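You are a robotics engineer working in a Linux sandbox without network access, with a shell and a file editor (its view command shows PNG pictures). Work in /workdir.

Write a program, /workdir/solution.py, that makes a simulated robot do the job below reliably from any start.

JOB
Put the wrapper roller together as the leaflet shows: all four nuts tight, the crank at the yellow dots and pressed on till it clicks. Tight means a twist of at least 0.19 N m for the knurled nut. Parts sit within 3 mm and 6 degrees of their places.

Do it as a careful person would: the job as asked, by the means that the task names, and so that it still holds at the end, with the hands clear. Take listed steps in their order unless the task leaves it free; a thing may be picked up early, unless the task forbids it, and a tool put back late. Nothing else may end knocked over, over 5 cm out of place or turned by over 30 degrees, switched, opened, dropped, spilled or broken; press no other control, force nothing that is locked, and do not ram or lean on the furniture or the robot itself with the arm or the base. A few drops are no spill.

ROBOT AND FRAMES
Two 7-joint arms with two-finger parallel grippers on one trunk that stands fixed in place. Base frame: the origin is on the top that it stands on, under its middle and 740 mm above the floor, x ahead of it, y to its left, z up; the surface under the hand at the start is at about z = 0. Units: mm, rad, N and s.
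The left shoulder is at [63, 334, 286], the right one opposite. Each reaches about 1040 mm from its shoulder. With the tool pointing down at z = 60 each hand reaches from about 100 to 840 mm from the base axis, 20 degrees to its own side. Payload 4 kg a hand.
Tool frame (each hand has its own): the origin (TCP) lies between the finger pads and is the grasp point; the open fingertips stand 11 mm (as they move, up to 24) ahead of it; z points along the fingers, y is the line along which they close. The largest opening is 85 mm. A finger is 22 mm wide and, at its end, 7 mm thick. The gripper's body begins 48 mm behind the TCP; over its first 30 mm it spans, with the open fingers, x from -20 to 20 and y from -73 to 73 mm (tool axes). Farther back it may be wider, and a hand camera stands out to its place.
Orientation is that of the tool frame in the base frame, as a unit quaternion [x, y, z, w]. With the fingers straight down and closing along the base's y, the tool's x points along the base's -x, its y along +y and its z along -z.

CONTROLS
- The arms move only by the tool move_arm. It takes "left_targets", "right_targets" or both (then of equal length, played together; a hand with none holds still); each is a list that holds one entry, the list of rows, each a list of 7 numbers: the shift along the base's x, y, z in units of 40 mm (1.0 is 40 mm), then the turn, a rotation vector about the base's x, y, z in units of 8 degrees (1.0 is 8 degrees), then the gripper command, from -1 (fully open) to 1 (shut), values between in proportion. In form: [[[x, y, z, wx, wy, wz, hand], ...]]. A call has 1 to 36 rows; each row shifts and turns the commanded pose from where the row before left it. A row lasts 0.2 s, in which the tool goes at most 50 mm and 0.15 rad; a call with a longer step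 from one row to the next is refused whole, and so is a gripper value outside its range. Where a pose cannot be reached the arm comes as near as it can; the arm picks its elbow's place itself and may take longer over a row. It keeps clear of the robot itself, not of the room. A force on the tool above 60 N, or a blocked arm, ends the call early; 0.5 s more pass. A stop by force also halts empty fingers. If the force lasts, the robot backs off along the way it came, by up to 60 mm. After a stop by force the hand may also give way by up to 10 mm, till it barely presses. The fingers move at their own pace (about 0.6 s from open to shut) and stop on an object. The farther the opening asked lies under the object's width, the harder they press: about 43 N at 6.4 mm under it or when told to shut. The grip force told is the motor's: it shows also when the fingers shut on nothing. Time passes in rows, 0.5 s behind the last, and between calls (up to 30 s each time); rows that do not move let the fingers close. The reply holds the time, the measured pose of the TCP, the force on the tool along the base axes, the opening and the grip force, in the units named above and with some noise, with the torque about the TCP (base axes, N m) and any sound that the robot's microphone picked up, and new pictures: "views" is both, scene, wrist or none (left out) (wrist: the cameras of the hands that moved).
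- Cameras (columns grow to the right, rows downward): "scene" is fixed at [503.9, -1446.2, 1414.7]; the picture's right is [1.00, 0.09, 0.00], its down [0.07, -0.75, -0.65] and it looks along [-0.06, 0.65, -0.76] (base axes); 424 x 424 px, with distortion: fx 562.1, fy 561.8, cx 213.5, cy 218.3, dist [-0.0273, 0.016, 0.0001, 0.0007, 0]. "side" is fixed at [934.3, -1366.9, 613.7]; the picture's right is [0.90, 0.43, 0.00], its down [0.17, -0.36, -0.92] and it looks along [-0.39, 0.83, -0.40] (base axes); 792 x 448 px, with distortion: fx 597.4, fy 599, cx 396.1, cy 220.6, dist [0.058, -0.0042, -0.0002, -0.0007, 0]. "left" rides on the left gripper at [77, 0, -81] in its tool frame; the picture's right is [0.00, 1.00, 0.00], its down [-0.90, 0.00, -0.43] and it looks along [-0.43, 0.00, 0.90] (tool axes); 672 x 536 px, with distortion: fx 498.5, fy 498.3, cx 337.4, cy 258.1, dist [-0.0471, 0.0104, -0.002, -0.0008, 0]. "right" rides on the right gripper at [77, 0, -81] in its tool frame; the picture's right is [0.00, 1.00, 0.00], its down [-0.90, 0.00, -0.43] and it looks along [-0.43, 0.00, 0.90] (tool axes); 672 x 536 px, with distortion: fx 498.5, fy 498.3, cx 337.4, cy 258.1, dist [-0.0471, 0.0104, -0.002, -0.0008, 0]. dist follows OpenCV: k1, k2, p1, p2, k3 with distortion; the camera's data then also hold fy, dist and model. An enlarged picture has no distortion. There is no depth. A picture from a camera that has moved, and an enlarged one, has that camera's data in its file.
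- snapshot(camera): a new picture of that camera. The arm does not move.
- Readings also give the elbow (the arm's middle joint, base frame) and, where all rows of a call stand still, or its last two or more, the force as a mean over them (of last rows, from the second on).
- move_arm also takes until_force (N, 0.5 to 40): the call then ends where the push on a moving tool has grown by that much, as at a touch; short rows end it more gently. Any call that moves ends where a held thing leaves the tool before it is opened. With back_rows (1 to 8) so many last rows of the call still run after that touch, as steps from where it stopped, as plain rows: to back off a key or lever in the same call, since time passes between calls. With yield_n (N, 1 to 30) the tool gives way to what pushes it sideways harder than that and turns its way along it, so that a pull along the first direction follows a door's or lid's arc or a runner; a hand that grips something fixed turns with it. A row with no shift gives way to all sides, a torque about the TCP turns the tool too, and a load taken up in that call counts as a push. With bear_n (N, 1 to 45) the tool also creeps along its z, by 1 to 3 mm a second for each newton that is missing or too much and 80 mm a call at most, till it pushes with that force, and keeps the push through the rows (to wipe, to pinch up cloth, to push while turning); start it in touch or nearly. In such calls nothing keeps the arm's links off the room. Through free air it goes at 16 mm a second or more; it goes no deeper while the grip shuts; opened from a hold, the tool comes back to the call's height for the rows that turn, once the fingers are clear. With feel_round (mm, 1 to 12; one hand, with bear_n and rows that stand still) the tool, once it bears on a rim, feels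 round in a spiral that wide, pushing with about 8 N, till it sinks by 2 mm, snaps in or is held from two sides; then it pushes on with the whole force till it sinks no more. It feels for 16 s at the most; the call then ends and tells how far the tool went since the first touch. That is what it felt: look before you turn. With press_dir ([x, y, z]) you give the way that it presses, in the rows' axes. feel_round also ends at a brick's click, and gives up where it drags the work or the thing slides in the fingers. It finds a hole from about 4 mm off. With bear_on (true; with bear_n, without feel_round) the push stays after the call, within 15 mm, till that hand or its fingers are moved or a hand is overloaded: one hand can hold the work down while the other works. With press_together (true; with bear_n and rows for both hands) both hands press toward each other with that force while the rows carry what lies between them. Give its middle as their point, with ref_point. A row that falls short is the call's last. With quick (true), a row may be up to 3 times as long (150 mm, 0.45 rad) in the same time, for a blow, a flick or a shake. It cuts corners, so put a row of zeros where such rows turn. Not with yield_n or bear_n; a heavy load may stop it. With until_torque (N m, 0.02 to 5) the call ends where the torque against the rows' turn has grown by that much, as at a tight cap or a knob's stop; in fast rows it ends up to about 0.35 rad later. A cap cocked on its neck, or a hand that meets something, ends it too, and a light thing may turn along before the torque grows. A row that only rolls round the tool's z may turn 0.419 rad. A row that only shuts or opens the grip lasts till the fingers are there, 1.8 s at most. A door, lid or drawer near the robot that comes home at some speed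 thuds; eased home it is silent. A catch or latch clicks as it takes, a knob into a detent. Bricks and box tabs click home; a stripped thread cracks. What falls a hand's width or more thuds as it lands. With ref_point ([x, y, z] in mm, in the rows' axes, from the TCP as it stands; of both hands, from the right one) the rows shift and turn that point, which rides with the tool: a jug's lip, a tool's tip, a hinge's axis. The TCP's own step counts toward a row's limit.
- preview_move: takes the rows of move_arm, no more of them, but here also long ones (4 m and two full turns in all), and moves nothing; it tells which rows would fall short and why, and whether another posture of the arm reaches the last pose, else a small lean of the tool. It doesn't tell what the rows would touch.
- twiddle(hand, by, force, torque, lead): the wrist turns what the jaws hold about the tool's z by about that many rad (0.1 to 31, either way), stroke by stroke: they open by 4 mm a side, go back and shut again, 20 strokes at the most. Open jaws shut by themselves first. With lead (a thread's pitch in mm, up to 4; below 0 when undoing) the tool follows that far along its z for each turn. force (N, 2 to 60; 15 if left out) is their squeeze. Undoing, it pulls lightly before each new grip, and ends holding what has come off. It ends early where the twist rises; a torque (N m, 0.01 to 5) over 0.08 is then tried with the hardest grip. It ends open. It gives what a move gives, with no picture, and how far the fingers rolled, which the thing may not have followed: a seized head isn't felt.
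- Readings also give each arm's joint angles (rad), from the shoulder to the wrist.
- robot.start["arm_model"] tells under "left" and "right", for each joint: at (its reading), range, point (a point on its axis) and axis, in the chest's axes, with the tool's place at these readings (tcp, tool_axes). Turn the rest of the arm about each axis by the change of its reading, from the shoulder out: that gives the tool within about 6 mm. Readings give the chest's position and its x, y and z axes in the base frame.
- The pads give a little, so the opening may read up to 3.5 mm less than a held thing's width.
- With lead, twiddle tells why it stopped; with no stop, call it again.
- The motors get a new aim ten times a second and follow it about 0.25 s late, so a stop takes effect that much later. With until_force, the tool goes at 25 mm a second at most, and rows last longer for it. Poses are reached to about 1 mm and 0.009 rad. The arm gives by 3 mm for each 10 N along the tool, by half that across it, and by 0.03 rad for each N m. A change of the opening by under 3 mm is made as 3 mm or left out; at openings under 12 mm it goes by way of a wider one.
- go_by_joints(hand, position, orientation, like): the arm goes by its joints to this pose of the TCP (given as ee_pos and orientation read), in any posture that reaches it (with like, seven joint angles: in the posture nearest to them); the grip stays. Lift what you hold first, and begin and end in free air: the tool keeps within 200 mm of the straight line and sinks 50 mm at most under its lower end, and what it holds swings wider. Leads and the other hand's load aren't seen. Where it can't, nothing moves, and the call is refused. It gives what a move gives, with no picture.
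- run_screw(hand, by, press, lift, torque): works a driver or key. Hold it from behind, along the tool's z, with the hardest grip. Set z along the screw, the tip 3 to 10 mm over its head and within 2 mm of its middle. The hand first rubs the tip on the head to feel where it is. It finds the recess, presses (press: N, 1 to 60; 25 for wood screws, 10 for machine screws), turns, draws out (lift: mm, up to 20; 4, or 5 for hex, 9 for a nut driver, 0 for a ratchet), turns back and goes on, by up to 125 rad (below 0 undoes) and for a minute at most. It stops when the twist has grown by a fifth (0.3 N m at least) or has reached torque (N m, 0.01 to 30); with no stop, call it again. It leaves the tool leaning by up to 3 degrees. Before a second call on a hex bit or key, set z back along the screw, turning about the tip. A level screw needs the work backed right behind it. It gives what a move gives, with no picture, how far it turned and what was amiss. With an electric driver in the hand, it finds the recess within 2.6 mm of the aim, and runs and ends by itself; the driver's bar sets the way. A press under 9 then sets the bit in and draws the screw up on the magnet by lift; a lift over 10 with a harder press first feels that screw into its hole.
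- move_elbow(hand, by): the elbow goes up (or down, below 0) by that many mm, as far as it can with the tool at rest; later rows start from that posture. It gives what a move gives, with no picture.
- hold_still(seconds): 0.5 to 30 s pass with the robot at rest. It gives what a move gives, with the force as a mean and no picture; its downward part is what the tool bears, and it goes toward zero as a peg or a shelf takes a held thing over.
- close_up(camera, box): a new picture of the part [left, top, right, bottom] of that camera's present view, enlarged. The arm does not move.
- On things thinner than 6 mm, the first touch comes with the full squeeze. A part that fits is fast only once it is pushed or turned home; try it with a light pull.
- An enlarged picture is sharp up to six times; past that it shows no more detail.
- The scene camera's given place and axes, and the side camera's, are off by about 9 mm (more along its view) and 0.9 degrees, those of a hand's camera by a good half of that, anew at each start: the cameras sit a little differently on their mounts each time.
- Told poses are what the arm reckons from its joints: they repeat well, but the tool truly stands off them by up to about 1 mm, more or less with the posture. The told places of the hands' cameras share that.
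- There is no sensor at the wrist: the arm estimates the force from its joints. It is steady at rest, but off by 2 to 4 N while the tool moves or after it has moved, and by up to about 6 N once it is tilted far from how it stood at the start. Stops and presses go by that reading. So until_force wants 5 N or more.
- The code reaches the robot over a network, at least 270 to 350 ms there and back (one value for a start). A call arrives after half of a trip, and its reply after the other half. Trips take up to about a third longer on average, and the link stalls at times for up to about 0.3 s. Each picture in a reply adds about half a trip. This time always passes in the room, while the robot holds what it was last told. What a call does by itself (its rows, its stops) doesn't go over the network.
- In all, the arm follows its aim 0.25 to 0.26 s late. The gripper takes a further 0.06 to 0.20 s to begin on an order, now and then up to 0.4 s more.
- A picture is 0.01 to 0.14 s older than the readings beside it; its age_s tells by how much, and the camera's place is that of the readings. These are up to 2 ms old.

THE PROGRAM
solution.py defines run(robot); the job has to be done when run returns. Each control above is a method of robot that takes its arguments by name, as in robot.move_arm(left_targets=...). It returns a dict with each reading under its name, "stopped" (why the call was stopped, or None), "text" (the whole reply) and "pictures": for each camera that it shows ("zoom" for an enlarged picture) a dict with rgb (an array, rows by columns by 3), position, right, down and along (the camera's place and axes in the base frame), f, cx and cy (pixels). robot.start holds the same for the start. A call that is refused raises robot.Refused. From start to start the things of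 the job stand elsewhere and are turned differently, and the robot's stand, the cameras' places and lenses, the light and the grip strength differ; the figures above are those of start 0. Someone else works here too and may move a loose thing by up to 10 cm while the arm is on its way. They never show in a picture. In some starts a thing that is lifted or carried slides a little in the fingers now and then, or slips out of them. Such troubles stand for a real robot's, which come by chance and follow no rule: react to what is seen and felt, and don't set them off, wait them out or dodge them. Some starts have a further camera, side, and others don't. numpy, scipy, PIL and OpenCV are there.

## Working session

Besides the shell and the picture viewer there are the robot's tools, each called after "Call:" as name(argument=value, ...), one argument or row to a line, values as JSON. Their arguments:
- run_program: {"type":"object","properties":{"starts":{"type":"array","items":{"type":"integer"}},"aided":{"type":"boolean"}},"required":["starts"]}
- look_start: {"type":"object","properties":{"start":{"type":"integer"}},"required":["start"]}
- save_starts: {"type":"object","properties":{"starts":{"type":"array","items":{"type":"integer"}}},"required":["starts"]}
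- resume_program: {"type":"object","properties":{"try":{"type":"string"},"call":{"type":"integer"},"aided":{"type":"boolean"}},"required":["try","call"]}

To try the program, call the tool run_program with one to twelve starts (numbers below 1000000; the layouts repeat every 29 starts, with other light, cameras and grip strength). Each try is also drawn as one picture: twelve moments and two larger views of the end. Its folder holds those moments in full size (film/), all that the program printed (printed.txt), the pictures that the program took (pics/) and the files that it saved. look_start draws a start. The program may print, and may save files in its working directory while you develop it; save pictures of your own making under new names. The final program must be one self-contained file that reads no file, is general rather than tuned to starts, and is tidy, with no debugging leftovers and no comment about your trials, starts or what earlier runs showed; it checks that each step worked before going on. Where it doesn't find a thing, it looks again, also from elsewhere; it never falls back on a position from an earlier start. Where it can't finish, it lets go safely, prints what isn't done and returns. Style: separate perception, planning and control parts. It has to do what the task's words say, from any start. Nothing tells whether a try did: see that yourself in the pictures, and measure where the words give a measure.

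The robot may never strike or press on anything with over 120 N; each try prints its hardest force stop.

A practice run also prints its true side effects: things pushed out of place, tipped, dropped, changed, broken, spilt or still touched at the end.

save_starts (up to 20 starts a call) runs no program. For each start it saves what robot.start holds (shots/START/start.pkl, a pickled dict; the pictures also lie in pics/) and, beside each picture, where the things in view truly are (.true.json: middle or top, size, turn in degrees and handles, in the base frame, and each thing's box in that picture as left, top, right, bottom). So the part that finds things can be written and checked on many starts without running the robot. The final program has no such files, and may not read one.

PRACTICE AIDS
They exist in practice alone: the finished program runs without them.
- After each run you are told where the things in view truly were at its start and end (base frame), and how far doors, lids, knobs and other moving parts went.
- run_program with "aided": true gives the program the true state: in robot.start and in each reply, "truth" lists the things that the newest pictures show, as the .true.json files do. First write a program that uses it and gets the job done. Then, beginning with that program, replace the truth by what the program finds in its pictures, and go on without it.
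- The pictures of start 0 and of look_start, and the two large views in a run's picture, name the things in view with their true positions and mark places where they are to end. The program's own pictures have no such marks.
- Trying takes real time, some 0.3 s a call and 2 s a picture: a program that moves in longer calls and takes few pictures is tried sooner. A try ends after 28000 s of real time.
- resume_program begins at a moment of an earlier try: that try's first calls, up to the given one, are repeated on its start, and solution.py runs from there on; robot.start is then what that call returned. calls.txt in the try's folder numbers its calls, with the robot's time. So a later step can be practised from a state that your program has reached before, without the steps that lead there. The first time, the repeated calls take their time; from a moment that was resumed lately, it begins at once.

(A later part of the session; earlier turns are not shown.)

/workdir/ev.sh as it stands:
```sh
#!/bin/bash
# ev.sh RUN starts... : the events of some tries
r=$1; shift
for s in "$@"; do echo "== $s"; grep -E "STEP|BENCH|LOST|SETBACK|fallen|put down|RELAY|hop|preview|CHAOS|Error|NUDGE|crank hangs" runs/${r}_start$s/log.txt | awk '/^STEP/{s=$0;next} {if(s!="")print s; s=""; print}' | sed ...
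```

Call:
run_program(
  starts=[1005,1006,1007,1008,1009,1010,1011,1012,1013,1014,1015,1016],
)

```text
start 1005: the program ran to its end; ended at 4008 s after 1530 calls; force stops 0; side effects: none; picture: runs/045_start1005/film.png
truly, at the start (base frame, mm): side frame middle [230.0, -209.0, 44.0], turned -42.0 degrees; bridge bar middle [102.0, -61.0, 6.0], turned 102.0 degrees; bearing block middle [228.0, -87.0, 17.0], turned 84.0 degrees; bearing block middle [305.0, -152.0, 17.0], turned -165.0 degrees; dough ramp middle [346.0, -18.0, 29.0], turned 150.0 degrees; side frame middle [330.0, -414.0, 44.0], turned -40.0 degrees; bridge bar middle [388.0, -513.0, 6.0], turned 110.0 degrees; bearing block middle [562.0, -427.0, 17.0], turned 78.0 degrees; bearing block middle [804.0, -294.0, 17.0], turned 64.0 degrees; dough ramp middle [501.0, -564.0, 29.0], turned -115.0 degrees; drive roller middle [526.0, -218.0, 29.0], turned 46.0 degrees; pressure roller middle [567.0, -161.0, 29.0], turned 46.0 degrees; knurled nut middle [135.0, -218.0, 7.0], turned 146.0 degrees; knurled nut middle [128.0, -154.0, 7.0], turned -91.0 degrees; knurled nut middle [653.0, -440.0, 7.0], turned 110.0 degrees; knurled nut middle [573.0, -488.0, 7.0], turned 51.0 degrees
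truly, at the end (base frame, mm): side frame middle [331.0, -219.0, 58.0], turned -45.0 degrees; bridge bar middle [333.0, -219.0, 108.0], turned 135.0 degrees; bearing block middle [331.0, -219.0, 85.0], turned 135.0 degrees; bearing block middle [330.0, -219.0, 52.0], turned 135.0 degrees; dough ramp middle [346.0, -18.0, 29.0], turned 150.0 degrees; side frame middle [452.0, -340.0, 58.0], turned 135.0 degrees; bridge bar middle [453.0, -339.0, 109.0], turned 135.0 degrees; bearing block middle [452.0, -340.0, 53.0], turned 135.0 degrees; bearing block middle [453.0, -340.0, 86.0], turned 135.0 degrees; dough ramp middle [446.0, -544.0, 29.0], turned 30.0 degrees; drive roller middle [394.0, -282.0, 62.0], turned 40.0 degrees; pressure roller middle [389.0, -276.0, 95.0], turned 40.0 degrees; knurled nut middle [311.0, -240.0, 121.0], turned 62.0 degrees; knurled nut middle [353.0, -198.0, 121.0], turned 82.0 degrees; knurled nut middle [555.0, -468.0, 12.0], turned -162.0 degrees; knurled nut middle [573.0, -488.0, 7.0], turned 51.0 degrees
FAILED Setback(Lost('the ramp slipped out of the fingers'))

start 1006: the program ran to its end; ended at 2542 s after 1009 calls; force stops 0; side effects: none; picture: runs/045_start1006/film.png
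truly, at the start (base frame, mm): side frame middle [194.0, -300.0, 44.0], turned -79.0 degrees; bridge bar middle [286.0, -393.0, 6.0], turned 51.0 degrees; bearing block middle [80.0, 72.0, 17.0], turned -179.0 degrees; bearing block middle [116.0, -68.0, 17.0], turned -36.0 degrees; dough ramp middle [320.0, 12.0, 29.0], turned -136.0 degrees; side frame middle [458.0, -365.0, 44.0], turned -82.0 degrees; bridge bar middle [540.0, -484.0, 6.0], turned 138.0 degrees; bearing block middle [439.0, -514.0, 17.0], turned 159.0 degrees; bearing block middle [687.0, -395.0, 17.0], turned 61.0 degrees; dough ramp middle [558.0, -320.0, 29.0], turned -24.0 degrees; drive roller middle [435.0, -146.0, 29.0], turned 46.0 degrees; pressure roller middle [476.0, -89.0, 29.0], turned 46.0 degrees; knurled nut middle [258.0, -146.0, 7.0], turned -107.0 degrees; knurled nut middle [198.0, -105.0, 7.0], turned -28.0 degrees; knurled nut middle [499.0, -562.0, 7.0], turned -148.0 degrees; knurled nut middle [646.0, -469.0, 7.0], turned -7.0 degrees
truly, at the end (base frame, mm): side frame middle [297.0, -183.0, 58.0], turned 135.0 degrees; bridge bar middle [297.0, -184.0, 108.0], turned 133.0 degrees; bearing block middle [296.0, -183.0, 85.0], turned 135.0 degrees; bearing block middle [417.0, -304.0, 85.0], turned -45.0 degrees; dough ramp middle [396.0, -205.0, 43.0], turned 135.0 degrees; side frame middle [417.0, -304.0, 58.0], turned -45.0 degrees; bridge bar middle [417.0, -305.0, 108.0], turned 135.0 degrees; bearing block middle [296.0, -183.0, 52.0], turned -45.0 degrees; bearing block middle [417.0, -304.0, 52.0], turned 135.0 degrees; dough ramp middle [318.0, -283.0, 43.0], turned -45.0 degrees; drive roller middle [362.0, -248.0, 62.0], turned -135.0 degrees; pressure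 roller middle [354.0, -242.0, 95.0], turned 46.0 degrees; knurled nut middle [318.0, -163.0, 121.0], turned -174.0 degrees; knurled nut middle [276.0, -205.0, 121.0], turned -76.0 degrees; knurled nut middle [396.0, -326.0, 121.0], turned 141.0 degrees; knurled nut middle [438.0, -283.0, 121.0], turned -88.0 degrees

start 1007: the program ran to its end; ended at 2337 s after 895 calls; force stops 0; side effects: none; picture: runs/045_start1007/film.png
truly, at the start (base frame, mm): side frame middle [196.0, -200.0, 44.0], turned -39.0 degrees; bridge bar middle [291.0, -408.0, 6.0], turned 176.0 degrees; bearing block middle [202.0, -75.0, 17.0], turned -53.0 degrees; bearing block middle [139.0, -103.0, 17.0], turned -58.0 degrees; dough ramp middle [278.0, 65.0, 29.0], turned 133.0 degrees; side frame middle [348.0, -437.0, 44.0], turned -48.0 degrees; bridge bar middle [633.0, -296.0, 6.0], turned -132.0 degrees; bearing block middle [343.0, -537.0, 17.0], turned -167.0 degrees; bearing block middle [504.0, -481.0, 17.0], turned -142.0 degrees; dough ramp middle [580.0, -314.0, 29.0], turned -44.0 degrees; drive roller middle [446.0, -142.0, 29.0], turned 43.0 degrees; pressure roller middle [491.0, -87.0, 29.0], turned 43.0 degrees; knurled nut middle [264.0, -113.0, 7.0], turned -84.0 degrees; knurled nut middle [261.0, -21.0, 7.0], turned 101.0 degrees; knurled nut middle [468.0, -533.0, 7.0], turned 89.0 degrees; knurled nut middle [552.0, -517.0, 7.0], turned 6.0 degrees
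truly, at the end (base frame, mm): side frame middle [298.0, -184.0, 58.0], turned -45.0 degrees; bridge bar middle [297.0, -183.0, 108.0], turned -45.0 degrees; bearing block middle [297.0, -184.0, 52.0], turned -45.0 degrees; bearing block middle [297.0, -184.0, 85.0], turned -45.0 degrees; dough ramp middle [396.0, -206.0, 43.0], turned 135.0 degrees; side frame middle [418.0, -304.0, 58.0], turned 135.0 degrees; bridge bar middle [418.0, -304.0, 108.0], turned -45.0 degrees; bearing block middle [418.0, -305.0, 52.0], turned -45.0 degrees; bearing block middle [418.0, -304.0, 85.0], turned -45.0 degrees; dough ramp middle [318.0, -283.0, 43.0], turned -45.0 degrees; drive roller middle [362.0, -248.0, 62.0], turned -135.0 degrees; pressure roller middle [355.0, -242.0, 95.0], turned 45.0 degrees; knurled nut middle [318.0, -163.0, 121.0], turned -175.0 degrees; knurled nut middle [276.0, -205.0, 121.0], turned -92.0 degrees; knurled nut middle [396.0, -326.0, 121.0], turned 15.0 degrees; knurled nut middle [438.0, -283.0, 121.0], turned -75.0 degrees

start 1008: the program ran to its end; ended at 2492 s after 996 calls; force stops 0; side effects: none; picture: runs/045_start1008/film.png
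truly, at the start (base frame, mm): side frame middle [226.0, -172.0, 44.0], turned -22.0 degrees; bridge bar middle [221.0, -309.0, 6.0], turned 83.0 degrees; bearing block middle [67.0, -109.0, 17.0], turned -6.0 degrees; bearing block middle [403.0, -10.0, 17.0], turned -101.0 degrees; dough ramp middle [203.0, 23.0, 29.0], turned -73.0 degrees; side frame middle [282.0, -394.0, 44.0], turned -47.0 degrees; bridge bar middle [502.0, -365.0, 6.0], turned 125.0 degrees; bearing block middle [600.0, -514.0, 17.0], turned 148.0 degrees; bearing block middle [384.0, -460.0, 17.0], turned 116.0 degrees; dough ramp middle [620.0, -399.0, 29.0], turned -136.0 degrees; drive roller middle [463.0, -162.0, 29.0], turned 44.0 degrees; pressure roller middle [506.0, -106.0, 29.0], turned 44.0 degrees; knurled nut middle [152.0, -124.0, 7.0], turned -69.0 degrees; knurled nut middle [352.0, -57.0, 7.0], turned 89.0 degrees; knurled nut middle [490.0, -523.0, 7.0], turned 41.0 degrees; knurled nut middle [533.0, -501.0, 7.0], turned -89.0 degrees
truly, at the end (base frame, mm): side frame middle [297.0, -183.0, 58.0], turned -45.0 degrees; bridge bar middle [298.0, -184.0, 108.0], turned 135.0 degrees; bearing block middle [417.0, -304.0, 85.0], turned 135.0 degrees; bearing block middle [297.0, -182.0, 52.0], turned 135.0 degrees; dough ramp middle [396.0, -205.0, 43.0], turned 135.0 degrees; side frame middle [417.0, -304.0, 58.0], turned 136.0 degrees; bridge bar middle [416.0, -304.0, 108.0], turned 135.0 degrees; bearing block middle [296.0, -183.0, 85.0], turned -45.0 degrees; bearing block middle [418.0, -304.0, 52.0], turned 135.0 degrees; dough ramp middle [318.0, -282.0, 43.0], turned -45.0 degrees; drive roller middle [362.0, -248.0, 62.0], turned -135.0 degrees; pressure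 roller middle [354.0, -241.0, 95.0], turned 45.0 degrees; knurled nut middle [318.0, -163.0, 121.0], turned -141.0 degrees; knurled nut middle [276.0, -205.0, 121.0], turned -31.0 degrees; knurled nut middle [438.0, -283.0, 121.0], turned -33.0 degrees; knurled nut middle [396.0, -325.0, 121.0], turned -124.0 degrees

start 1009: the program ran to its end; ended at 2522 s after 1182 calls; force stops 0; side effects: none; picture: runs/045_start1009/film.png
truly, at the start (base frame, mm): side frame middle [166.0, -265.0, 44.0], turned -29.0 degrees; bridge bar middle [346.0, 41.0, 6.0], turned -35.0 degrees; bearing block middle [145.0, -408.0, 17.0], turned -61.0 degrees; bearing block middle [264.0, -3.0, 17.0], turned 156.0 degrees; dough ramp middle [264.0, -100.0, 29.0], turned 40.0 degrees; side frame middle [444.0, -365.0, 44.0], turned -57.0 degrees; bridge bar middle [634.0, -266.0, 6.0], turned 84.0 degrees; bearing block middle [456.0, -431.0, 17.0], turned -71.0 degrees; bearing block middle [630.0, -424.0, 17.0], turned -104.0 degrees; dough ramp middle [558.0, -332.0, 29.0], turned -61.0 degrees; drive roller middle [457.0, -150.0, 29.0], turned 40.0 degrees; pressure roller middle [504.0, -97.0, 29.0], turned 40.0 degrees; knurled nut middle [69.0, -221.0, 7.0], turned -21.0 degrees; knurled nut middle [117.0, -122.0, 7.0], turned -137.0 degrees; knurled nut middle [512.0, -528.0, 7.0], turned 68.0 degrees; knurled nut middle [558.0, -509.0, 7.0], turned 60.0 degrees
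truly, at the end (base frame, mm): side frame middle [297.0, -184.0, 58.0], turned -45.0 degrees; bridge bar middle [346.0, 41.0, 6.0], turned -35.0 degrees; bearing block middle [297.0, -185.0, 53.0], turned -45.0 degrees; bearing block middle [510.0, -411.0, 17.0], turned 0.0 degrees; dough ramp middle [255.0, -63.0, 29.0], turned 45.0 degrees; side frame middle [417.0, -303.0, 58.0], turned 135.0 degrees; bridge bar middle [659.0, -261.0, 6.0], turned 79.0 degrees; bearing block middle [417.0, -303.0, 53.0], turned -45.0 degrees; bearing block middle [411.0, -608.0, 17.0], turned 150.0 degrees; dough ramp middle [589.0, -311.0, 29.0], turned -80.0 degrees; drive roller middle [362.0, -248.0, 62.0], turned 45.0 degrees; pressure roller middle [504.0, -97.0, 29.0], turned 41.0 degrees; knurled nut middle [69.0, -221.0, 7.0], turned -21.0 degrees; knurled nut middle [117.0, -122.0, 7.0], turned -137.0 degrees; knurled nut middle [512.0, -528.0, 7.0], turned 68.0 degrees; knurled nut middle [558.0, -509.0, 7.0], turned 60.0 degrees
FAILED Setback(Lost('the block was left to find its rest'))

start 1010: the program ran to its end; ended at 2217 s after 934 calls; force stops 0; side effects: none; picture: runs/045_start1010/film.png
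truly, at the start (base frame, mm): side frame middle [201.0, -452.0, 44.0], turned -8.0 degrees; bridge bar middle [252.0, -249.0, 6.0], turned 80.0 degrees; bearing block middle [101.0, -443.0, 17.0], turned 50.0 degrees; bearing block middle [204.0, -540.0, 17.0], turned 134.0 degrees; dough ramp middle [301.0, -108.0, 29.0], turned 2.0 degrees; side frame middle [330.0, -558.0, 44.0], turned -38.0 degrees; bridge bar middle [307.0, -655.0, 6.0], turned -153.0 degrees; bearing block middle [624.0, -351.0, 17.0], turned -105.0 degrees; bearing block middle [792.0, -395.0, 17.0], turned 82.0 degrees; dough ramp middle [507.0, -516.0, 29.0], turned 50.0 degrees; drive roller middle [456.0, -293.0, 29.0], turned 44.0 degrees; pressure roller middle [499.0, -237.0, 29.0], turned 44.0 degrees; knurled nut middle [46.0, -204.0, 7.0], turned -36.0 degrees; knurled nut middle [149.0, -27.0, 7.0], turned 67.0 degrees; knurled nut middle [607.0, -621.0, 7.0], turned -39.0 degrees; knurled nut middle [580.0, -587.0, 7.0], turned -120.0 degrees
truly, at the end (base frame, mm): side frame middle [297.0, -325.0, 58.0], turned 135.0 degrees; bridge bar middle [252.0, -249.0, 6.0], turned 80.0 degrees; bearing block middle [298.0, -325.0, 86.0], turned -45.0 degrees; bearing block middle [297.0, -325.0, 53.0], turned -45.0 degrees; dough ramp middle [301.0, -108.0, 29.0], turned 2.0 degrees; side frame middle [417.0, -446.0, 58.0], turned 135.0 degrees; bridge bar middle [307.0, -655.0, 6.0], turned -153.0 degrees; bearing block middle [716.0, -463.0, 13.0], turned -36.0 degrees; bearing block middle [417.0, -446.0, 53.0], turned -45.0 degrees; dough ramp middle [513.0, -524.0, 29.0], turned 52.0 degrees; drive roller middle [360.0, -389.0, 62.0], turned -135.0 degrees; pressure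 roller middle [500.0, -237.0, 29.0], turned 44.0 degrees; knurled nut middle [46.0, -204.0, 7.0], turned -36.0 degrees; knurled nut middle [149.0, -27.0, 7.0], turned 67.0 degrees; knurled nut middle [607.0, -621.0, 7.0], turned -39.0 degrees; knurled nut middle [580.0, -587.0, 7.0], turned -120.0 degrees
FAILED Setback('no block was found')

start 1011: the program ran to its end; ended at 2791 s after 1063 calls; force stops 0; side effects: none; picture: runs/045_start1011/film.png
truly, at the start (base frame, mm): side frame middle [81.0, -190.0, 44.0], turned -20.0 degrees; bridge bar middle [4.0, -260.0, 6.0], turned -50.0 degrees; bearing block middle [290.0, 99.0, 17.0], turned 176.0 degrees; bearing block middle [94.0, 174.0, 17.0], turned -40.0 degrees; dough ramp middle [215.0, 60.0, 29.0], turned -47.0 degrees; side frame middle [196.0, -321.0, 44.0], turned -29.0 degrees; bridge bar middle [481.0, -472.0, 6.0], turned -47.0 degrees; bearing block middle [403.0, -382.0, 17.0], turned 13.0 degrees; bearing block middle [527.0, -137.0, 17.0], turned -138.0 degrees; dough ramp middle [525.0, -265.0, 29.0], turned -49.0 degrees; drive roller middle [369.0, -76.0, 29.0], turned 47.0 degrees; pressure roller middle [410.0, -18.0, 29.0], turned 47.0 degrees; knurled nut middle [115.0, -110.0, 7.0], turned 143.0 degrees; knurled nut middle [136.0, -51.0, 7.0], turned 139.0 degrees; knurled nut middle [522.0, -345.0, 7.0], turned -162.0 degrees; knurled nut middle [573.0, -367.0, 7.0], turned -27.0 degrees
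truly, at the end (base frame, mm): side frame middle [226.0, -113.0, 58.0], turned -45.0 degrees; bridge bar middle [345.0, -233.0, 108.0], turned -45.0 degrees; bearing block middle [347.0, -234.0, 85.0], turned 135.0 degrees; bearing block middle [226.0, -112.0, 52.0], turned -45.0 degrees; dough ramp middle [325.0, -134.0, 43.0], turned 135.0 degrees; side frame middle [347.0, -234.0, 58.0], turned -45.0 degrees; bridge bar middle [226.0, -113.0, 108.0], turned -45.0 degrees; bearing block middle [347.0, -234.0, 52.0], turned -45.0 degrees; bearing block middle [226.0, -112.0, 85.0], turned 135.0 degrees; dough ramp middle [248.0, -212.0, 43.0], turned -45.0 degrees; drive roller middle [291.0, -177.0, 62.0], turned -135.0 degrees; pressure roller middle [284.0, -169.0, 95.0], turned 45.0 degrees; knurled nut middle [205.0, -134.0, 121.0], turned 82.0 degrees; knurled nut middle [247.0, -92.0, 121.0], turned 54.0 degrees; knurled nut middle [368.0, -212.0, 121.0], turned -168.0 degrees; knurled nut middle [325.0, -255.0, 121.0], turned -115.0 degrees

start 1012: the program ran to its end; ended at 2387 s after 917 calls; force stops 0; side effects: none; picture: runs/045_start1012/film.png
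truly, at the start (base frame, mm): side frame middle [233.0, -224.0, 44.0], turned -64.0 degrees; bridge bar middle [150.0, -396.0, 6.0], turned -166.0 degrees; bearing block middle [342.0, -116.0, 17.0], turned 133.0 degrees; bearing block middle [195.0, -325.0, 17.0], turned -52.0 degrees; dough ramp middle [189.0, -9.0, 29.0], turned -40.0 degrees; side frame middle [464.0, -479.0, 44.0], turned -32.0 degrees; bridge bar middle [691.0, -336.0, 6.0], turned 47.0 degrees; bearing block middle [319.0, -544.0, 17.0], turned -167.0 degrees; bearing block middle [457.0, -565.0, 17.0], turned -101.0 degrees; dough ramp middle [571.0, -450.0, 29.0], turned -51.0 degrees; drive roller middle [480.0, -238.0, 29.0], turned 47.0 degrees; pressure roller middle [520.0, -180.0, 29.0], turned 47.0 degrees; knurled nut middle [126.0, -232.0, 7.0], turned 110.0 degrees; knurled nut middle [84.0, -79.0, 7.0], turned -163.0 degrees; knurled nut middle [454.0, -647.0, 7.0], turned 133.0 degrees; knurled nut middle [557.0, -607.0, 7.0], turned -133.0 degrees
truly, at the end (base frame, mm): side frame middle [297.0, -255.0, 58.0], turned -45.0 degrees; bridge bar middle [296.0, -255.0, 108.0], turned -45.0 degrees; bearing block middle [296.0, -255.0, 52.0], turned 135.0 degrees; bearing block middle [418.0, -375.0, 85.0], turned -45.0 degrees; dough ramp middle [318.0, -353.0, 43.0], turned -46.0 degrees; side frame middle [418.0, -375.0, 58.0], turned 135.0 degrees; bridge bar middle [417.0, -375.0, 108.0], turned 135.0 degrees; bearing block middle [296.0, -255.0, 85.0], turned -45.0 degrees; bearing block middle [417.0, -375.0, 52.0], turned 135.0 degrees; dough ramp middle [395.0, -276.0, 43.0], turned 135.0 degrees; drive roller middle [362.0, -319.0, 62.0], turned -135.0 degrees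; pressure roller middle [353.0, -310.0, 95.0], turned 45.0 degrees; knurled nut middle [318.0, -233.0, 121.0], turned 25.0 degrees; knurled nut middle [276.0, -276.0, 121.0], turned 101.0 degrees; knurled nut middle [396.0, -396.0, 121.0], turned 71.0 degrees; knurled nut middle [438.0, -354.0, 121.0], turned -40.0 degrees

start 1013: the program ran to its end; ended at 1344 s after 573 calls; force stops 0; side effects: none; picture: runs/045_start1013/film.png
truly, at the start (base frame, mm): side frame middle [212.0, -201.0, 44.0], turned -47.0 degrees; bridge bar middle [81.0, -212.0, 6.0], turned -60.0 degrees; bearing block middle [176.0, -148.0, 17.0], turned -26.0 degrees; bearing block middle [358.0, 50.0, 17.0], turned 146.0 degrees; dough ramp middle [198.0, -52.0, 29.0], turned -73.0 degrees; side frame middle [388.0, -439.0, 44.0], turned -49.0 degrees; bridge bar middle [273.0, -352.0, 6.0], turned 48.0 degrees; bearing block middle [511.0, -473.0, 17.0], turned -78.0 degrees; bearing block middle [781.0, -228.0, 17.0], turned -132.0 degrees; dough ramp middle [520.0, -346.0, 29.0], turned -40.0 degrees; drive roller middle [450.0, -146.0, 29.0], turned 40.0 degrees; pressure roller middle [497.0, -93.0, 29.0], turned 40.0 degrees; knurled nut middle [14.0, -90.0, 7.0], turned 35.0 degrees; knurled nut middle [245.0, 43.0, 7.0], turned 33.0 degrees; knurled nut middle [500.0, -561.0, 7.0], turned 50.0 degrees; knurled nut middle [422.0, -507.0, 7.0], turned 67.0 degrees
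truly, at the end (base frame, mm): side frame middle [298.0, -183.0, 58.0], turned -45.0 degrees; bridge bar middle [81.0, -212.0, 6.0], turned -60.0 degrees; bearing block middle [176.0, -148.0, 17.0], turned -26.0 degrees; bearing block middle [298.0, -183.0, 53.0], turned 135.0 degrees; dough ramp middle [198.0, -52.0, 29.0], turned -73.0 degrees; side frame middle [417.0, -304.0, 58.0], turned 135.0 degrees; bridge bar middle [273.0, -352.0, 6.0], turned 48.0 degrees; bearing block middle [417.0, -304.0, 53.0], turned -45.0 degrees; bearing block middle [781.0, -228.0, 17.0], turned -132.0 degrees; dough ramp middle [520.0, -346.0, 29.0], turned -40.0 degrees; drive roller middle [425.0, -176.0, 16.0], turned 45.0 degrees; pressure roller middle [499.0, -91.0, 29.0], turned 40.0 degrees; knurled nut middle [14.0, -90.0, 7.0], turned 35.0 degrees; knurled nut middle [245.0, 43.0, 7.0], turned 33.0 degrees; knurled nut middle [500.0, -561.0, 7.0], turned 50.0 degrees; knurled nut middle [422.0, -507.0, 7.0], turned 67.0 degrees
FAILED Setback('no drive roller was found')

start 1014: the program ran to its end; ended at 2121 s after 871 calls; force stops 0; side effects: none; picture: runs/045_start1014/film.png
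truly, at the start (base frame, mm): side frame middle [147.0, -98.0, 44.0], turned -58.0 degrees; bridge bar middle [207.0, -408.0, 6.0], turned 144.0 degrees; bearing block middle [272.0, 73.0, 17.0], turned 50.0 degrees; bearing block middle [80.0, -244.0, 17.0], turned 114.0 degrees; dough ramp middle [194.0, 28.0, 29.0], turned 163.0 degrees; side frame middle [305.0, -438.0, 44.0], turned -48.0 degrees; bridge bar middle [440.0, -402.0, 6.0], turned 21.0 degrees; bearing block middle [686.0, -336.0, 17.0], turned 169.0 degrees; bearing block middle [422.0, -499.0, 17.0], turned 19.0 degrees; dough ramp middle [496.0, -333.0, 29.0], turned -29.0 degrees; drive roller middle [385.0, -148.0, 29.0], turned 48.0 degrees; pressure roller middle [425.0, -90.0, 29.0], turned 48.0 degrees; knurled nut middle [55.0, -190.0, 7.0], turned -42.0 degrees; knurled nut middle [100.0, -26.0, 7.0], turned 116.0 degrees; knurled nut middle [445.0, -568.0, 7.0], turned 177.0 degrees; knurled nut middle [563.0, -437.0, 7.0], turned -152.0 degrees
truly, at the end (base frame, mm): side frame middle [289.0, -76.0, 39.0], turned -44.0 degrees; bridge bar middle [207.0, -408.0, 6.0], turned 144.0 degrees; bearing block middle [272.0, 73.0, 17.0], turned 50.0 degrees; bearing block middle [80.0, -244.0, 17.0], turned 114.0 degrees; dough ramp middle [192.0, 36.0, 29.0], turned 0.0 degrees; side frame middle [226.0, -184.0, 58.0], turned -45.0 degrees; bridge bar middle [440.0, -402.0, 6.0], turned 21.0 degrees; bearing block middle [686.0, -336.0, 17.0], turned 169.0 degrees; bearing block middle [422.0, -499.0, 17.0], turned 19.0 degrees; dough ramp middle [496.0, -333.0, 29.0], turned -29.0 degrees; drive roller middle [386.0, -148.0, 29.0], turned -132.0 degrees; pressure roller middle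 [425.0, -90.0, 29.0], turned 47.0 degrees; knurled nut middle [55.0, -190.0, 7.0], turned -42.0 degrees; knurled nut middle [100.0, -26.0, 7.0], turned 116.0 degrees; knurled nut middle [445.0, -568.0, 7.0], turned 177.0 degrees; knurled nut middle [563.0, -437.0, 7.0], turned -152.0 degrees
FAILED Setback(Lost('the ramp slipped out of the fingers'))

start 1015: the program ran to its end; ended at 2452 s after 974 calls; force stops 0; side effects: none; picture: runs/045_start1015/film.png
truly, at the start (base frame, mm): side frame middle [199.0, -267.0, 44.0], turned -66.0 degrees; bridge bar middle [250.0, -424.0, 6.0], turned 71.0 degrees; bearing block middle [234.0, 2.0, 17.0], turned 18.0 degrees; bearing block middle [334.0, 26.0, 17.0], turned -132.0 degrees; dough ramp middle [299.0, -93.0, 29.0], turned 23.0 degrees; side frame middle [461.0, -403.0, 44.0], turned -42.0 degrees; bridge bar middle [335.0, -475.0, 6.0], turned -105.0 degrees; bearing block middle [854.0, -282.0, 17.0], turned -141.0 degrees; bearing block middle [592.0, -487.0, 17.0], turned 48.0 degrees; dough ramp middle [572.0, -368.0, 29.0], turned -56.0 degrees; drive roller middle [492.0, -182.0, 29.0], turned 44.0 degrees; pressure roller middle [536.0, -126.0, 29.0], turned 44.0 degrees; knurled nut middle [187.0, -174.0, 7.0], turned -84.0 degrees; knurled nut middle [76.0, -40.0, 7.0], turned -166.0 degrees; knurled nut middle [558.0, -576.0, 7.0], turned 87.0 degrees; knurled nut middle [461.0, -558.0, 7.0], turned 43.0 degrees
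truly, at the end (base frame, mm): side frame middle [332.0, -220.0, 58.0], turned -44.0 degrees; bridge bar middle [453.0, -339.0, 108.0], turned -45.0 degrees; bearing block middle [454.0, -340.0, 85.0], turned -44.0 degrees; bearing block middle [331.0, -219.0, 52.0], turned 136.0 degrees; dough ramp middle [353.0, -318.0, 43.0], turned -45.0 degrees; side frame middle [453.0, -339.0, 58.0], turned 135.0 degrees; bridge bar middle [332.0, -219.0, 108.0], turned -45.0 degrees; bearing block middle [331.0, -219.0, 85.0], turned -44.0 degrees; bearing block middle [453.0, -339.0, 52.0], turned 135.0 degrees; dough ramp middle [431.0, -240.0, 43.0], turned 135.0 degrees; drive roller middle [397.0, -283.0, 62.0], turned -135.0 degrees; pressure roller middle [389.0, -276.0, 95.0], turned 46.0 degrees; knurled nut middle [311.0, -240.0, 121.0], turned -159.0 degrees; knurled nut middle [354.0, -198.0, 121.0], turned 106.0 degrees; knurled nut middle [431.0, -361.0, 121.0], turned -18.0 degrees; knurled nut middle [474.0, -318.0, 121.0], turned -13.0 degrees

start 1016: the program ran to its end; ended at 2898 s after 1139 calls; force stops 0; side effects: none; picture: runs/045_start1016/film.png
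truly, at the start (base frame, mm): side frame middle [185.0, -221.0, 44.0], turned -51.0 degrees; bridge bar middle [263.0, -385.0, 6.0], turned -4.0 degrees; bearing block middle [211.0, -57.0, 17.0], turned -107.0 degrees; bearing block middle [35.0, -235.0, 17.0], turned 72.0 degrees; dough ramp middle [309.0, 7.0, 29.0], turned 40.0 degrees; side frame middle [500.0, -383.0, 44.0], turned -78.0 degrees; bridge bar middle [490.0, -489.0, 6.0], turned 125.0 degrees; bearing block middle [585.0, -355.0, 17.0], turned -147.0 degrees; bearing block middle [630.0, -252.0, 17.0], turned 48.0 degrees; dough ramp middle [549.0, -602.0, 29.0], turned -131.0 degrees; drive roller middle [460.0, -153.0, 29.0], turned 48.0 degrees; pressure roller middle [499.0, -94.0, 29.0], turned 48.0 degrees; knurled nut middle [67.0, -147.0, 7.0], turned 62.0 degrees; knurled nut middle [221.0, -133.0, 7.0], turned 168.0 degrees; knurled nut middle [438.0, -473.0, 7.0], turned -66.0 degrees; knurled nut middle [671.0, -382.0, 7.0], turned 59.0 degrees
truly, at the end (base frame, mm): side frame middle [297.0, -183.0, 58.0], turned -45.0 degrees; bridge bar middle [417.0, -304.0, 108.0], turned 135.0 degrees; bearing block middle [297.0, -183.0, 52.0], turned -45.0 degrees; bearing block middle [418.0, -304.0, 85.0], turned 135.0 degrees; dough ramp middle [396.0, -205.0, 43.0], turned 135.0 degrees; side frame middle [418.0, -304.0, 58.0], turned -45.0 degrees; bridge bar middle [297.0, -185.0, 108.0], turned 135.0 degrees; bearing block middle [297.0, -182.0, 85.0], turned 135.0 degrees; bearing block middle [418.0, -304.0, 52.0], turned -45.0 degrees; dough ramp middle [318.0, -283.0, 43.0], turned -45.0 degrees; drive roller middle [362.0, -248.0, 62.0], turned -135.0 degrees; pressure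 roller middle [355.0, -240.0, 95.0], turned 45.0 degrees; knurled nut middle [318.0, -163.0, 121.0], turned -10.0 degrees; knurled nut middle [276.0, -205.0, 121.0], turned 92.0 degrees; knurled nut middle [396.0, -325.0, 121.0], turned -132.0 degrees; knurled nut middle [438.0, -283.0, 121.0], turned -127.0 degrees
```

```bash
cd /workdir; N=45 ./ev.sh 045 1005 1009 | cut -c1-110
```

```text
== 1005
STEP upper dotted block call 270
LOST the block slipped out of the fingers
 fallen block 0.73 [ 819.51 -262.93 13.35] [-1. 0. 0.01]
 RELAY block right [ 519.3 -420.39 13. ]
 put down block [ 519.3 -420.39 13. ] [-1. 0. 0.] True False [ 0.72 -0.5 0.37] [-0.6 1.1 -0.3]
LOST the block was left to find its rest
 fallen block 0.73 [ 518.71 -420.78 13.99] [-1. -0. -0.01]
 RELAY block right [ 469.66 -667.85 16.5 ]
 put down block [ 469.66 -667.85 16.5 ] [0. 0. 1.] True False [-0.28 -0.1 0.12] [1.9 1.9 1.6]
LOST the block was left to find its rest
 fallen block 0.72 [ 468.81 -667.78 16.69] [-0. -0. 1.]
STEP plain bar call 450
CHAOS bar [239.2, -87.4, 56.4] call 467
LOST the bar slipped out of the fingers
 fallen bar 0.94 [ 210.18 -100.54 6.83] [-0. 0.01 -1. ]
STEP plain front nut call 549
LOST the nut slipped out of the fingers
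 fallen nut 0.68 [ 87.99 -129.19 6.85] [-0. 0. -1.]
 hop True [-1.57 -0.26 -1.92 1.98 -0.33 1.32 -0.21] [ 0.85 0.21 -0.02 2.02 -0.04 1.47 -0.07]
STEP plain back nut call 618
 preview right hand row 4: joint 6, 7 at its end
 preview right hand row 7: joint 6, 7 at its end
      2  preview right hand row 5: joint 6, 7 at its end
CHAOS nut [580.8, -335.4, 146.7] call 642
LOST the nut slipped out of the fingers
 fallen nut 0.48 [ 511.71 -301.25 26.5 ] [ 1. 0. -0.]
 fallen nut 0.69 [ 572.6 -488.38 6.85] [ 0. -0. 1.]
 RELAY nut right [222.61 74.75 6.85]
 preview right hand row 22: the arm would meet the robot's body
 put down nut [222.61 74.75 6.85] [ 0. 0. -1.] True False [0.1 0.59 0.5 ] [1. 0.3 0.1]
LOST the nut was left to find its rest
 fallen nut 0.79 [221.91 74.89 8.2 ] [ 0.05 -0.14 -0.99]
 RELAY nut right [247.37 99.49 12.39]
LOST the nut is not where it was
LOST the nut did not get tight
 fallen nut 0.81 [ 352.72 -197.54 121.74] [ 0.01 -0.01 -1. ]
 RELAY nut right [ 420.25 -519.33 6.85]
 put down nut [ 420.25 -519.33 6.85] [ 0. 0. -1.] True False [-0.34 0.26 0.71] [ 0.4 -0.2 1.6]
LOST the nut was left to find its rest
 fallen nut 0.75 [ 419.04 -519.08 8.24] [-0.05 -0.11 -0.99]
 RELAY nut right [ 519.3 -420.39 12.39]
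 put down nut [ 519.3 -420.39 12.39] [0.87 0.5 0. ] True False [0.24 0.59 2.7 ] [-1.3 -1. 0.7]
LOST the nut was left to find its rest
 fallen nut 0.61 [ 522.73 -419.88 12.5 ] [ 1. -0. -0.]
 RELAY nut right [ 395.46 -593.56 6.85]
== 1009
STEP plain frame call 51
CHAOS frame [294.7, -171.3, 228.9] call 70
LOST the frame slipped out of the fingers
 fallen frame 0.9 [ 256.94 -203. 58.02] [-0. 0. 1.]
STEP dotted frame call 119
CHAOS frame [436.3, -284.9, 226.3] call 136
SETBACK the right arm did not get there (the held thing left the tool)
CHAOS frame [449.3, -344.7, 226.4] call 141
LOST the frame slipped out of the fingers
 fallen frame 0.81 [ 461.63 -398.04 27.09] [0.88 0.47 0.02]
 RELAY frame right [ 410.58 -558.83 44.25]
LOST the frame slipped out of the fingers
 fallen frame 0.86 [ 443.65 -415.8 31.16] [-0.79 0.61 -0. ]
 RELAY frame right [ 410.58 -558.83 44.25]
 put down frame [ 410.58 -558.83 44.25] [0. 0. 1.] True False [ 0.48 -0.5 -0.79] [ 0.2 0.5 -1. ]
LOST the frame was left to find its rest
 fallen frame 0.86 [ 411.37 -559.49 43.36] [ 0. -0. 1.]
STEP lower plain block call 252
LOST the block was missed by the fingers
SETBACK the block lies otherwise than thought
LOST the block slipped out of the fingers
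 fallen block 0.22 [ 462.38 -269.42 32.04] [0.99 0.1 0.04]
 fallen block 0.65 [ 426.77 -541.87 15.51] [ 0.01 -0.01 -1. ]
LOST the block slipped out of the fingers
 fallen block 0.45 [ 500.31 -442.61 24.23] [-0.22 0.82 -0.53]
 fallen block 0.73 [ 504.52 -454.59 12.34] [ 1. 0.01 -0. ]
 RELAY block right [ 336.34 -534.06 16.5 ]
 put down block [ 336.34 -534.06 16.5 ] [0. 0. 1.] True False [-0.27 -0.77 0.3 ] [-3. 2.2 0.2]
STEP lower dotted block call 429
 RELAY block right [ 435.3 -633.09 16.5 ]
 preview right hand row 7: the arm would meet the robot's body
 preview right hand row 29: joint 6, 7 at its end
 preview right hand row 30: joint 6, 7 at its end
CHAOS block [518.5, -325.4, 227.2] call 450
LOST the block slipped out of the fingers
 fallen block 0.16 [ 531.25 -243.56 18.49] [ 0.98 -0. 0.2 ]
 fallen ramp 0.95 [ 589.52 -311.09 29.25] [-0. -0. 1.]
 fallen block 0.56 [ 529.63 -261.01 14.79] [-0. 0.01 -1. ]
 fallen bar 0.84 [ 659.14 -260.93 5.44] [0.05 0. 1. ]
 RELAY block right [ 435.32 -583.59 16.5 ]
 put down block [ 435.32 -583.59 16.5 ] [ 0. -1. 0.] True False [0.85 0.44 0.62] [-3.7 2.3 -1.9]
LOST the block was left to find its rest
 fallen block 0.78 [ 436.73 -583.16 15.63] [-0. 1. -0.]
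 RELAY block right [ 509.63 -410.38 16.5 ]
LOST the block slipped out of the fingers
```

```bash
cd /workdir && N=30 ./ev.sh 045 1010 1013 1014 | cut -c1-110
```

```text
== 1010
STEP lower plain block call 121
CHAOS block [488.3, -335.4, 182.8] call 140
LOST the block slipped out of the fingers
 fallen block 0.26 [ 436.76 -221.36 30.93] [ 0.85 0.5 -0.18]
 fallen block 0.31 [ 463.94 -402.44 26.13] [ 1. -0.01 -0.03]
 fallen block 0.23 [ 447.7 -527.89 35.73] [-0.13 0.85 0.52]
 fallen block 0.2 [ 297.18 -325.57 59.48] [0.02 0.04 1. ]
 fallen block 0.51 [ 444.33 -544.53 16.65] [0. 0. 1.]
STEP lower dotted block call 336
 RELAY block right [ 411.22 -650.68 16.5 ]
 put down block [ 411.22 -650.68 16.5 ] [0. 0. 1.] True False [0.28 0.05 0.28] [1.3 0.6 3.4]
CHAOS block [411.0, -649.8, 66.3] call 381
LOST the block slipped out of the fingers
 fallen block 0.79 [ 385.98 -650.05 12.54] [-1. 0.01 -0.01]
 RELAY block right [ 485.47 -675.42 16.5 ]
 put down block [ 485.47 -675.42 16.5 ] [0. 0. 1.] True False [-0.26 0.17 -0.07] [ 0.3 -1.3 2.3]
STEP upper plain block call 490
 RELAY block right [ 411.23 -749.67 16.5 ]
 put down block [ 411.23 -749.67 16.5 ] [0. 0. 1.] True False [-0.07 -0.29 -0.23] [ 0.5 -1.2 2.7]
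CHAOS block [583.9, -481.3, 112.4] call 532
LOST the block slipped out of the fingers
 fallen block 0.65 [ 717.79 -463.6 12.61] [ 1. -0. -0.01]
 RELAY block right [ 411.22 -650.68 16.5 ]
 put down block [ 411.22 -650.68 16.5 ] [0. 0. 1.] True False [-0.1 0.04 -0.95] [-0.2 -2.2 1.7]
LOST the block was left to find its rest
 fallen block 0.72 [ 412.55 -651.22 16.52] [ 0.01 -0. 1. ]
STEP upper dotted block call 620
LOST the block can't be gripped where it lies
 fallen block 0.76 [ 717.5 -463.71 13.03] [1. 0. 0.]
LOST the block can't be gripped where it lies
== 1013
STEP drive roller call 175
CHAOS drive roller [425.0, -169.2, 174.8] call 192
LOST the drive roller slipped out of the fingers
 fallen drive roller 0.66 [ 424.26 -174.93 16.16] [ 0. -1. 0.]
LOST the drive roller can't be gripped where it lies
 fallen drive roller 0.65 [ 423.9 -174.96 16.53] [ 0. -0. 1.]
LOST the drive roller can't be gripped where it lies
 fallen drive roller 0.65 [ 424.09 -174.93 16.34] [ 0. -0. 1.]
 fallen drive roller 0.61 [ 424.13 -174.99 15.92] [-0.01 0. 1. ]
 fallen drive roller 0.63 [ 424.06 -175.21 16.19] [-0. 0. 1.]
 fallen drive roller 0.63 [ 424.13 -174.95 17.99] [0.02 0. 1. ]
 fallen drive roller 0.52 [ 423.46 -175.4 15.12] [0.01 0.66 0.75]
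 fallen drive roller 0.18 [ 375.27 -371.22 128.12] [ 0.99 -0.01 -0.15]
 fallen drive roller 0.2 [ 547.25 -204.97 53.28] [0.1 0. 0.99]
 fallen drive roller 0.15 [ 549.85 -189.2 50.51] [ 0.16 -0.64 0.75]
 fallen drive roller 0.21 [ 421.72 -119.35 104.13] [0.78 0.18 0.6 ]
 fallen drive roller 0.68 [ 424.15 -174.77 16.39] [ 0. -1. -0.]
 fallen drive roller 0.64 [ 423.98 -174.84 16.37] [-0. 0. 1.]
 fallen drive roller 0.65 [ 423.96 -174.89 16.09] [ 0. -0. -1.]
 fallen drive roller 0.47 [ 423.15 -176.12 22.26] [0.06 0.7 0.71]
 fallen drive roller 0.63 [ 422.51 -176.65 19.79] [0.03 0.75 0.66]
 fallen drive roller 0.19 [ 389.91 -191.87 52.84] [-0. 0. 1.]
 fallen drive roller 0.09 [ 487.57 -287.07 125.07] [ 0.96 0.21 -0.2 ]
 fallen drive roller 0.2 [ 518.95 -241.25 120.83] [ 0.87 0.17 -0.46]
 fallen drive roller 0.19 [ 425.18 -112.31 131.71] [0.83 0.1 0.55]
 fallen drive roller 0.65 [ 424.17 -174.82 16.29] [-0. -1. -0.]
 log('STEP',step.name,'call',robot.n); job.do(step); save(job,robot,str(i+1))
== 1014
STEP plain frame call 47
CHAOS frame [209.8, -118.1, 192.6] call 63
LOST the frame slipped out of the fingers
 fallen frame 0.35 [307.24 -90.71 74.07] [ 0.11 -0.99 0.09]
 fallen frame 0.15 [323.94 -85.78 85.95] [-0.02 -0.06 -1. ]
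 fallen frame 0.2 [ 273.88 -101.46 91.6 ] [-0.05 -0.99 -0.12]
 hop True [-2.13 -0.17 -2.32 1.96 -0.13 1.1 0.23] [ 1.38 0.15 0.1 2. -0.16 1.21 -0.51]
      2  fallen frame 0.0 None None
 fallen frame 0.2 [ 305.63 -163.14 83.47] [ 0.56 -0.76 -0.33]
 fallen frame 0.87 [288.9 -75.06 38.94] [ 0.55 0.84 -0. ]
CHAOS frame [244.1, -164.1, 226.3] call 272
LOST the frame slipped out of the fingers
 fallen frame 0.86 [ 226.42 -182.84 58.67] [-0. -0. 1.]
STEP dotted frame call 287
 RELAY ramp right [191.19 -13.54 29. ]
 put down ramp [191.19 -13.54 29. ] [0. 0. 1.] True False [0.11 0.35 0.54] [-0.7 -0.7 -1.7]
 RELAY ramp right [191.12 35.96 29. ]
 put down ramp [191.12 35.96 29. ] [0. 0. 1.] True False [0.54 0.74 0.56] [ 0.7 -1.6 -0.4]
 RELAY ramp right [191.19 -13.54 29. ]
 put down ramp [191.19 -13.54 29. ] [0. 0. 1.] True False [0.05 0.64 0.36] [-1.4 -0.8 -1.6]
 RELAY ramp right [191.12 35.96 29. ]
 put down ramp [191.12 35.96 29. ] [0. 0. 1.] True False [-0.14 0.37 0.66] [0.3 0.8 0. ]
 RELAY ramp right [191.19 -13.54 29. ]
 put down ramp [191.19 -13.54 29. ] [0. 0. 1.] True False [-0.42 0.28 0.35] [ 0.6 2.3 -1.1]
 RELAY ramp right [191.12 35.96 29. ]
 put down ramp [191.12 35.96 29. ] [0. 0. 1.] True False [0.44 0.43 0.54] [ 0.6 -2.1 -1.8]
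 RELAY ramp right [191.19 -13.54 29. ]
 put down ramp [191.19 -13.54 29. ] [0. 0. 1.] True False [ 0.01 -0.63 0.34] [-0.2 -0.5 -0.1]
 RELAY ramp right [191.12 35.96 29. ]
 put down ramp [191.12 35.96 29. ] [0. 0. 1.] True False [0.59 0.04 2.21] [-1.7 -0.6 -0.3]
```

```bash
cd /workdir && N=120 ./ev.sh 045 1005 | tail -n +46 | cut -c1-110 | head -70
```

```text
 RELAY nut right [ 395.46 -593.56 6.85]
 put down nut [ 395.46 -593.56 6.85] [0. 0. 1.] False False [ 0.12 -0.11 0.41] [-0.9 0.6 1. ]
LOST the nut was left to find its rest
 fallen nut 0.78 [ 393.6 -595.2 7.19] [-0.15 0.06 0.99]
CHAOS nut [393.0, -597.2, 55.7] call 924
LOST the nut slipped out of the fingers
 fallen nut 0.81 [ 384.55 -609.56 8.83] [0.16 0.1 0.98]
STEP dotted front nut call 979
 RELAY ramp right [ 444.98 -544.09 29. ]
LOST the ramp slipped out of the fingers
 fallen ramp 0.98 [ 440.74 -538.03 29.57] [-0. 0. 1.]
 RELAY ramp right [ 469.72 -568.86 29. ]
 put down ramp [ 469.72 -568.86 29. ] [0. 0. 1.] True False [0.5 0.24 0.72] [ 0. -0.5 0.6]
 RELAY ramp right [ 444.98 -544.09 29. ]
 put down ramp [ 444.98 -544.09 29. ] [0. 0. 1.] True False [-0.08 -0.37 0.53] [0. 0.2 0.4]
 RELAY ramp right [ 469.72 -568.86 29. ]
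 put down ramp [ 469.72 -568.86 29. ] [0. 0. 1.] True False [ 0.08 -0.57 0.84] [-0.3 0. -0.1]
 RELAY ramp right [ 444.98 -544.09 29. ]
LOST the ramp slipped out of the fingers
 fallen ramp 0.97 [ 473.89 -574.12 29.66] [-0. -0. 1.]
 RELAY ramp right [ 444.98 -544.09 29. ]
 put down ramp [ 444.98 -544.09 29. ] [0. 0. 1.] True False [-0.01 -0.29 0.77] [0.7 0.7 1.6]
 RELAY ramp right [ 469.72 -568.86 29. ]
 put down ramp [ 469.72 -568.86 29. ] [0. 0. 1.] True False [ 0.76 -0.75 0.58] [0.4 0. 1.7]
 RELAY ramp right [ 444.98 -544.09 29. ]
 put down ramp [ 444.98 -544.09 29. ] [0. 0. 1.] True False [-0.07 -0.16 0.77] [ 0.5 -0.1 0.1]
 RELAY ramp right [ 469.72 -568.86 29. ]
 put down ramp [ 469.72 -568.86 29. ] [0. 0. 1.] True False [ 0.31 -0.79 0.81] [-1.2 0.2 1.1]
 RELAY ramp right [ 444.98 -544.09 29. ]
 put down ramp [ 444.98 -544.09 29. ] [0. 0. 1.] True False [-0.07 0.39 0.41] [-1.2 0.2 1.5]
 RELAY ramp right [ 469.72 -568.86 29. ]
 put down ramp [ 469.72 -568.86 29. ] [0. 0. 1.] True False [ 0.11 -0.57 0.7 ] [-1.2 -0.4 3.6]
 RELAY ramp right [ 444.98 -544.09 29. ]
 put down ramp [ 444.98 -544.09 29. ] [0. 0. 1.] True False [ 0.64 -0.56 0.61] [-0.7 -0.1 0.9]
 RELAY ramp right [ 469.72 -568.86 29. ]
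 put down ramp [ 469.72 -568.86 29. ] [0. 0. 1.] True False [ 0.59 -0.05 1.34] [-0.6 -0.4 2.1]
 RELAY ramp right [ 444.98 -544.09 29. ]
 put down ramp [ 444.98 -544.09 29. ] [0. 0. 1.] True False [0.08 0.09 0.81] [-0.1 0.2 0.9]
 RELAY ramp right [ 469.72 -568.86 29. ]
 put down ramp [ 469.72 -568.86 29. ] [0. 0. 1.] True False [ 0.44 -0.6 0.57] [-0.2 -0.3 0.4]
 RELAY ramp right [ 444.98 -544.09 29. ]
 put down ramp [ 444.98 -544.09 29. ] [0. 0. 1.] True False [ 0.12 -0.67 0.62] [-1. -0.6 1.7]
 RELAY ramp right [ 469.72 -568.86 29. ]
LOST the ramp slipped out of the fingers
 fallen ramp 0.9 [ 452.58 -555.27 29.44] [-0. -0. 1.]
 RELAY ramp right [ 494.45 -593.62 29. ]
 put down ramp [ 494.45 -593.62 29. ] [0. 0. 1.] True False [ 0.45 -0.29 0.55] [-0.4 0.5 1.6]
 RELAY ramp right [ 444.98 -544.09 29. ]
 put down ramp [ 444.98 -544.09 29. ] [0. 0. 1.] True False [-0.01 -0.44 0.74] [ 0.3 -1. -0.2]
 RELAY ramp right [ 469.72 -568.86 29. ]
 put down ramp [ 469.72 -568.86 29. ] [0. 0. 1.] True False [ 0.87 -0.11 0.87] [1.2 0.3 0.1]
 RELAY ramp right [ 444.98 -544.09 29. ]
 put down ramp [ 444.98 -544.09 29. ] [0. 0. 1.] True False [ 0.94 -0.27 0.99] [ 0. -1.3 1.2]
 log('STEP',step.name,'call',robot.n); job.do(step); save(job,robot,str(i+1))
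```

```bash
cd /workdir && N=160 ./ev.sh 045 1009 | tail -n +46 | cut -c1-110 | head -70
```

```text
LOST the block slipped out of the fingers
 fallen block 0.78 [ 560.9 -444.89 12.6 ] [-1. 0. -0.]
 RELAY block right [ 410.56 -608.33 16.5 ]
 put down block [ 410.56 -608.33 16.5 ] [0. 0. 1.] True False [-0.16 0.14 -1.64] [-2.7 0.9 -0.3]
LOST the block was left to find its rest
 fallen block 0.56 [ 410.69 -608.05 15.18] [-0.01 0. -1. ]
 RELAY block right [ 608.61 -459.91 16.5 ]
 put down block [ 608.61 -459.91 16.5 ] [0. 0. 1.] True False [ 0.11 -0.43 -0.74] [-1.2 0.9 0.3]
LOST the block was left to find its rest
 fallen block 0.74 [ 609.28 -460.38 16.06] [ 0. -0. 1.]
STEP upper plain block call 718
 RELAY block right [ 583.87 -435.15 16.5 ]
LOST the block slipped out of the fingers
 fallen block 0.58 [ 523.06 -272.69 15.42] [ 0. -0. -1.]
 RELAY block right [ 435.32 -583.59 16.5 ]
 put down block [ 435.32 -583.59 16.5 ] [ 0. -1. 0.] True False [0.32 0.06 0.17] [-3.3 3.3 2.2]
LOST the block was left to find its rest
 fallen block 0.73 [ 435.76 -583.69 15.76] [ 0. -1. 0.]
 RELAY block right [ 583.87 -435.15 16.5 ]
 put down block [ 583.87 -435.15 16.5 ] [ 0. -1. 0.] True False [ 0.5 0.61 -1.19] [-2.7 1. 0.7]
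LOST the block was left to find its rest
 fallen block 0.72 [ 584.85 -436.65 15.91] [-0. 1. -0.03]
 RELAY block right [ 410.56 -608.33 16.5 ]
 put down block [ 410.56 -608.33 16.5 ] [0. 0. 1.] True False [ 0.43 0.42 -1.34] [-4.6 0. 0. ]
LOST the block was left to find its rest
 fallen block 0.6 [ 411.92 -607.87 16.15] [-0. -0.02 -1. ]
 RELAY block right [ 608.61 -459.91 16.5 ]
 put down block [ 608.61 -459.91 16.5 ] [0. 0. 1.] True False [ 0.52 -0.24 -1.38] [-2.8 2. -2.1]
LOST the block was left to find its rest
 fallen block 0.62 [ 609.55 -460.36 15.89] [ 0. -0.02 -1. ]
 RELAY block right [ 435.32 -583.59 16.5 ]
 put down block [ 435.32 -583.59 16.5 ] [0. 1. 0.] True False [0.33 0.08 0.8 ] [-5. 1. -0.2]
LOST the block was left to find its rest
 fallen block 0.78 [ 436.16 -583.47 16.22] [ 0. -1. -0.]
 RELAY block right [ 509.63 -410.38 16.5 ]
 put down block [ 509.63 -410.38 16.5 ] [0. 1. 0.] False False [-0.79 1.55 9.53] [-1.5 0.3 1.4]
LOST the block was left to find its rest
 fallen block 0.78 [ 509.27 -415.69 15.93] [ 0.01 -1. -0.01]
 RELAY block right [ 410.56 -608.33 16.5 ]
 put down block [ 410.56 -608.33 16.5 ] [0. 0. 1.] True False [ 0.1 -0.11 -1.35] [-2.4 0.2 -0.5]
LOST the block was left to find its rest
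 fallen block 0.59 [ 411.1 -608.11 15.79] [-0. 0. -1.]
 RELAY block right [ 583.87 -435.15 16.5 ]
 put down block [ 583.87 -435.15 16.5 ] [0. 0. 1.] True False [-0.03 -0.19 -1.56] [-3.2 0.9 -1. ]
LOST the block was left to find its rest
 fallen block 0.63 [ 584.33 -435.3 16.05] [ 0. -0.02 -1. ]
 RELAY block right [ 435.32 -583.59 16.5 ]
 put down block [ 435.32 -583.59 16.5 ] [ 0. -1. 0.] True False [ 0.2 -0.25 0.87] [-2. 2.5 -0.4]
LOST the block was left to find its rest
 fallen block 0.75 [ 435.69 -584.45 15.42] [-0. 1. -0.01]
 RELAY block right [ 509.63 -410.38 16.5 ]
 put down block [ 509.63 -410.38 16.5 ] [0. 1. 0.] True False [0.47 0.19 0.63] [-4.5 1.6 -1.9]
LOST the block was left to find its rest
 fallen block 0.73 [ 510.59 -411.33 16.22] [ 0. -1. -0.01]
 RELAY block right [ 410.56 -608.33 16.5 ]
 put down block [ 410.56 -608.33 16.5 ] [0. 0. 1.] True False [-0.11 0.18 -1.7 ] [-3.8 0.6 -3.2]
LOST the block was left to find its rest
 fallen block 0.51 [ 411.02 -608. 14.94] [ 0. 0.01 -1. ]
 log('STEP',step.name,'call',robot.n); job.do(step); save(job,robot,str(i+1))
```

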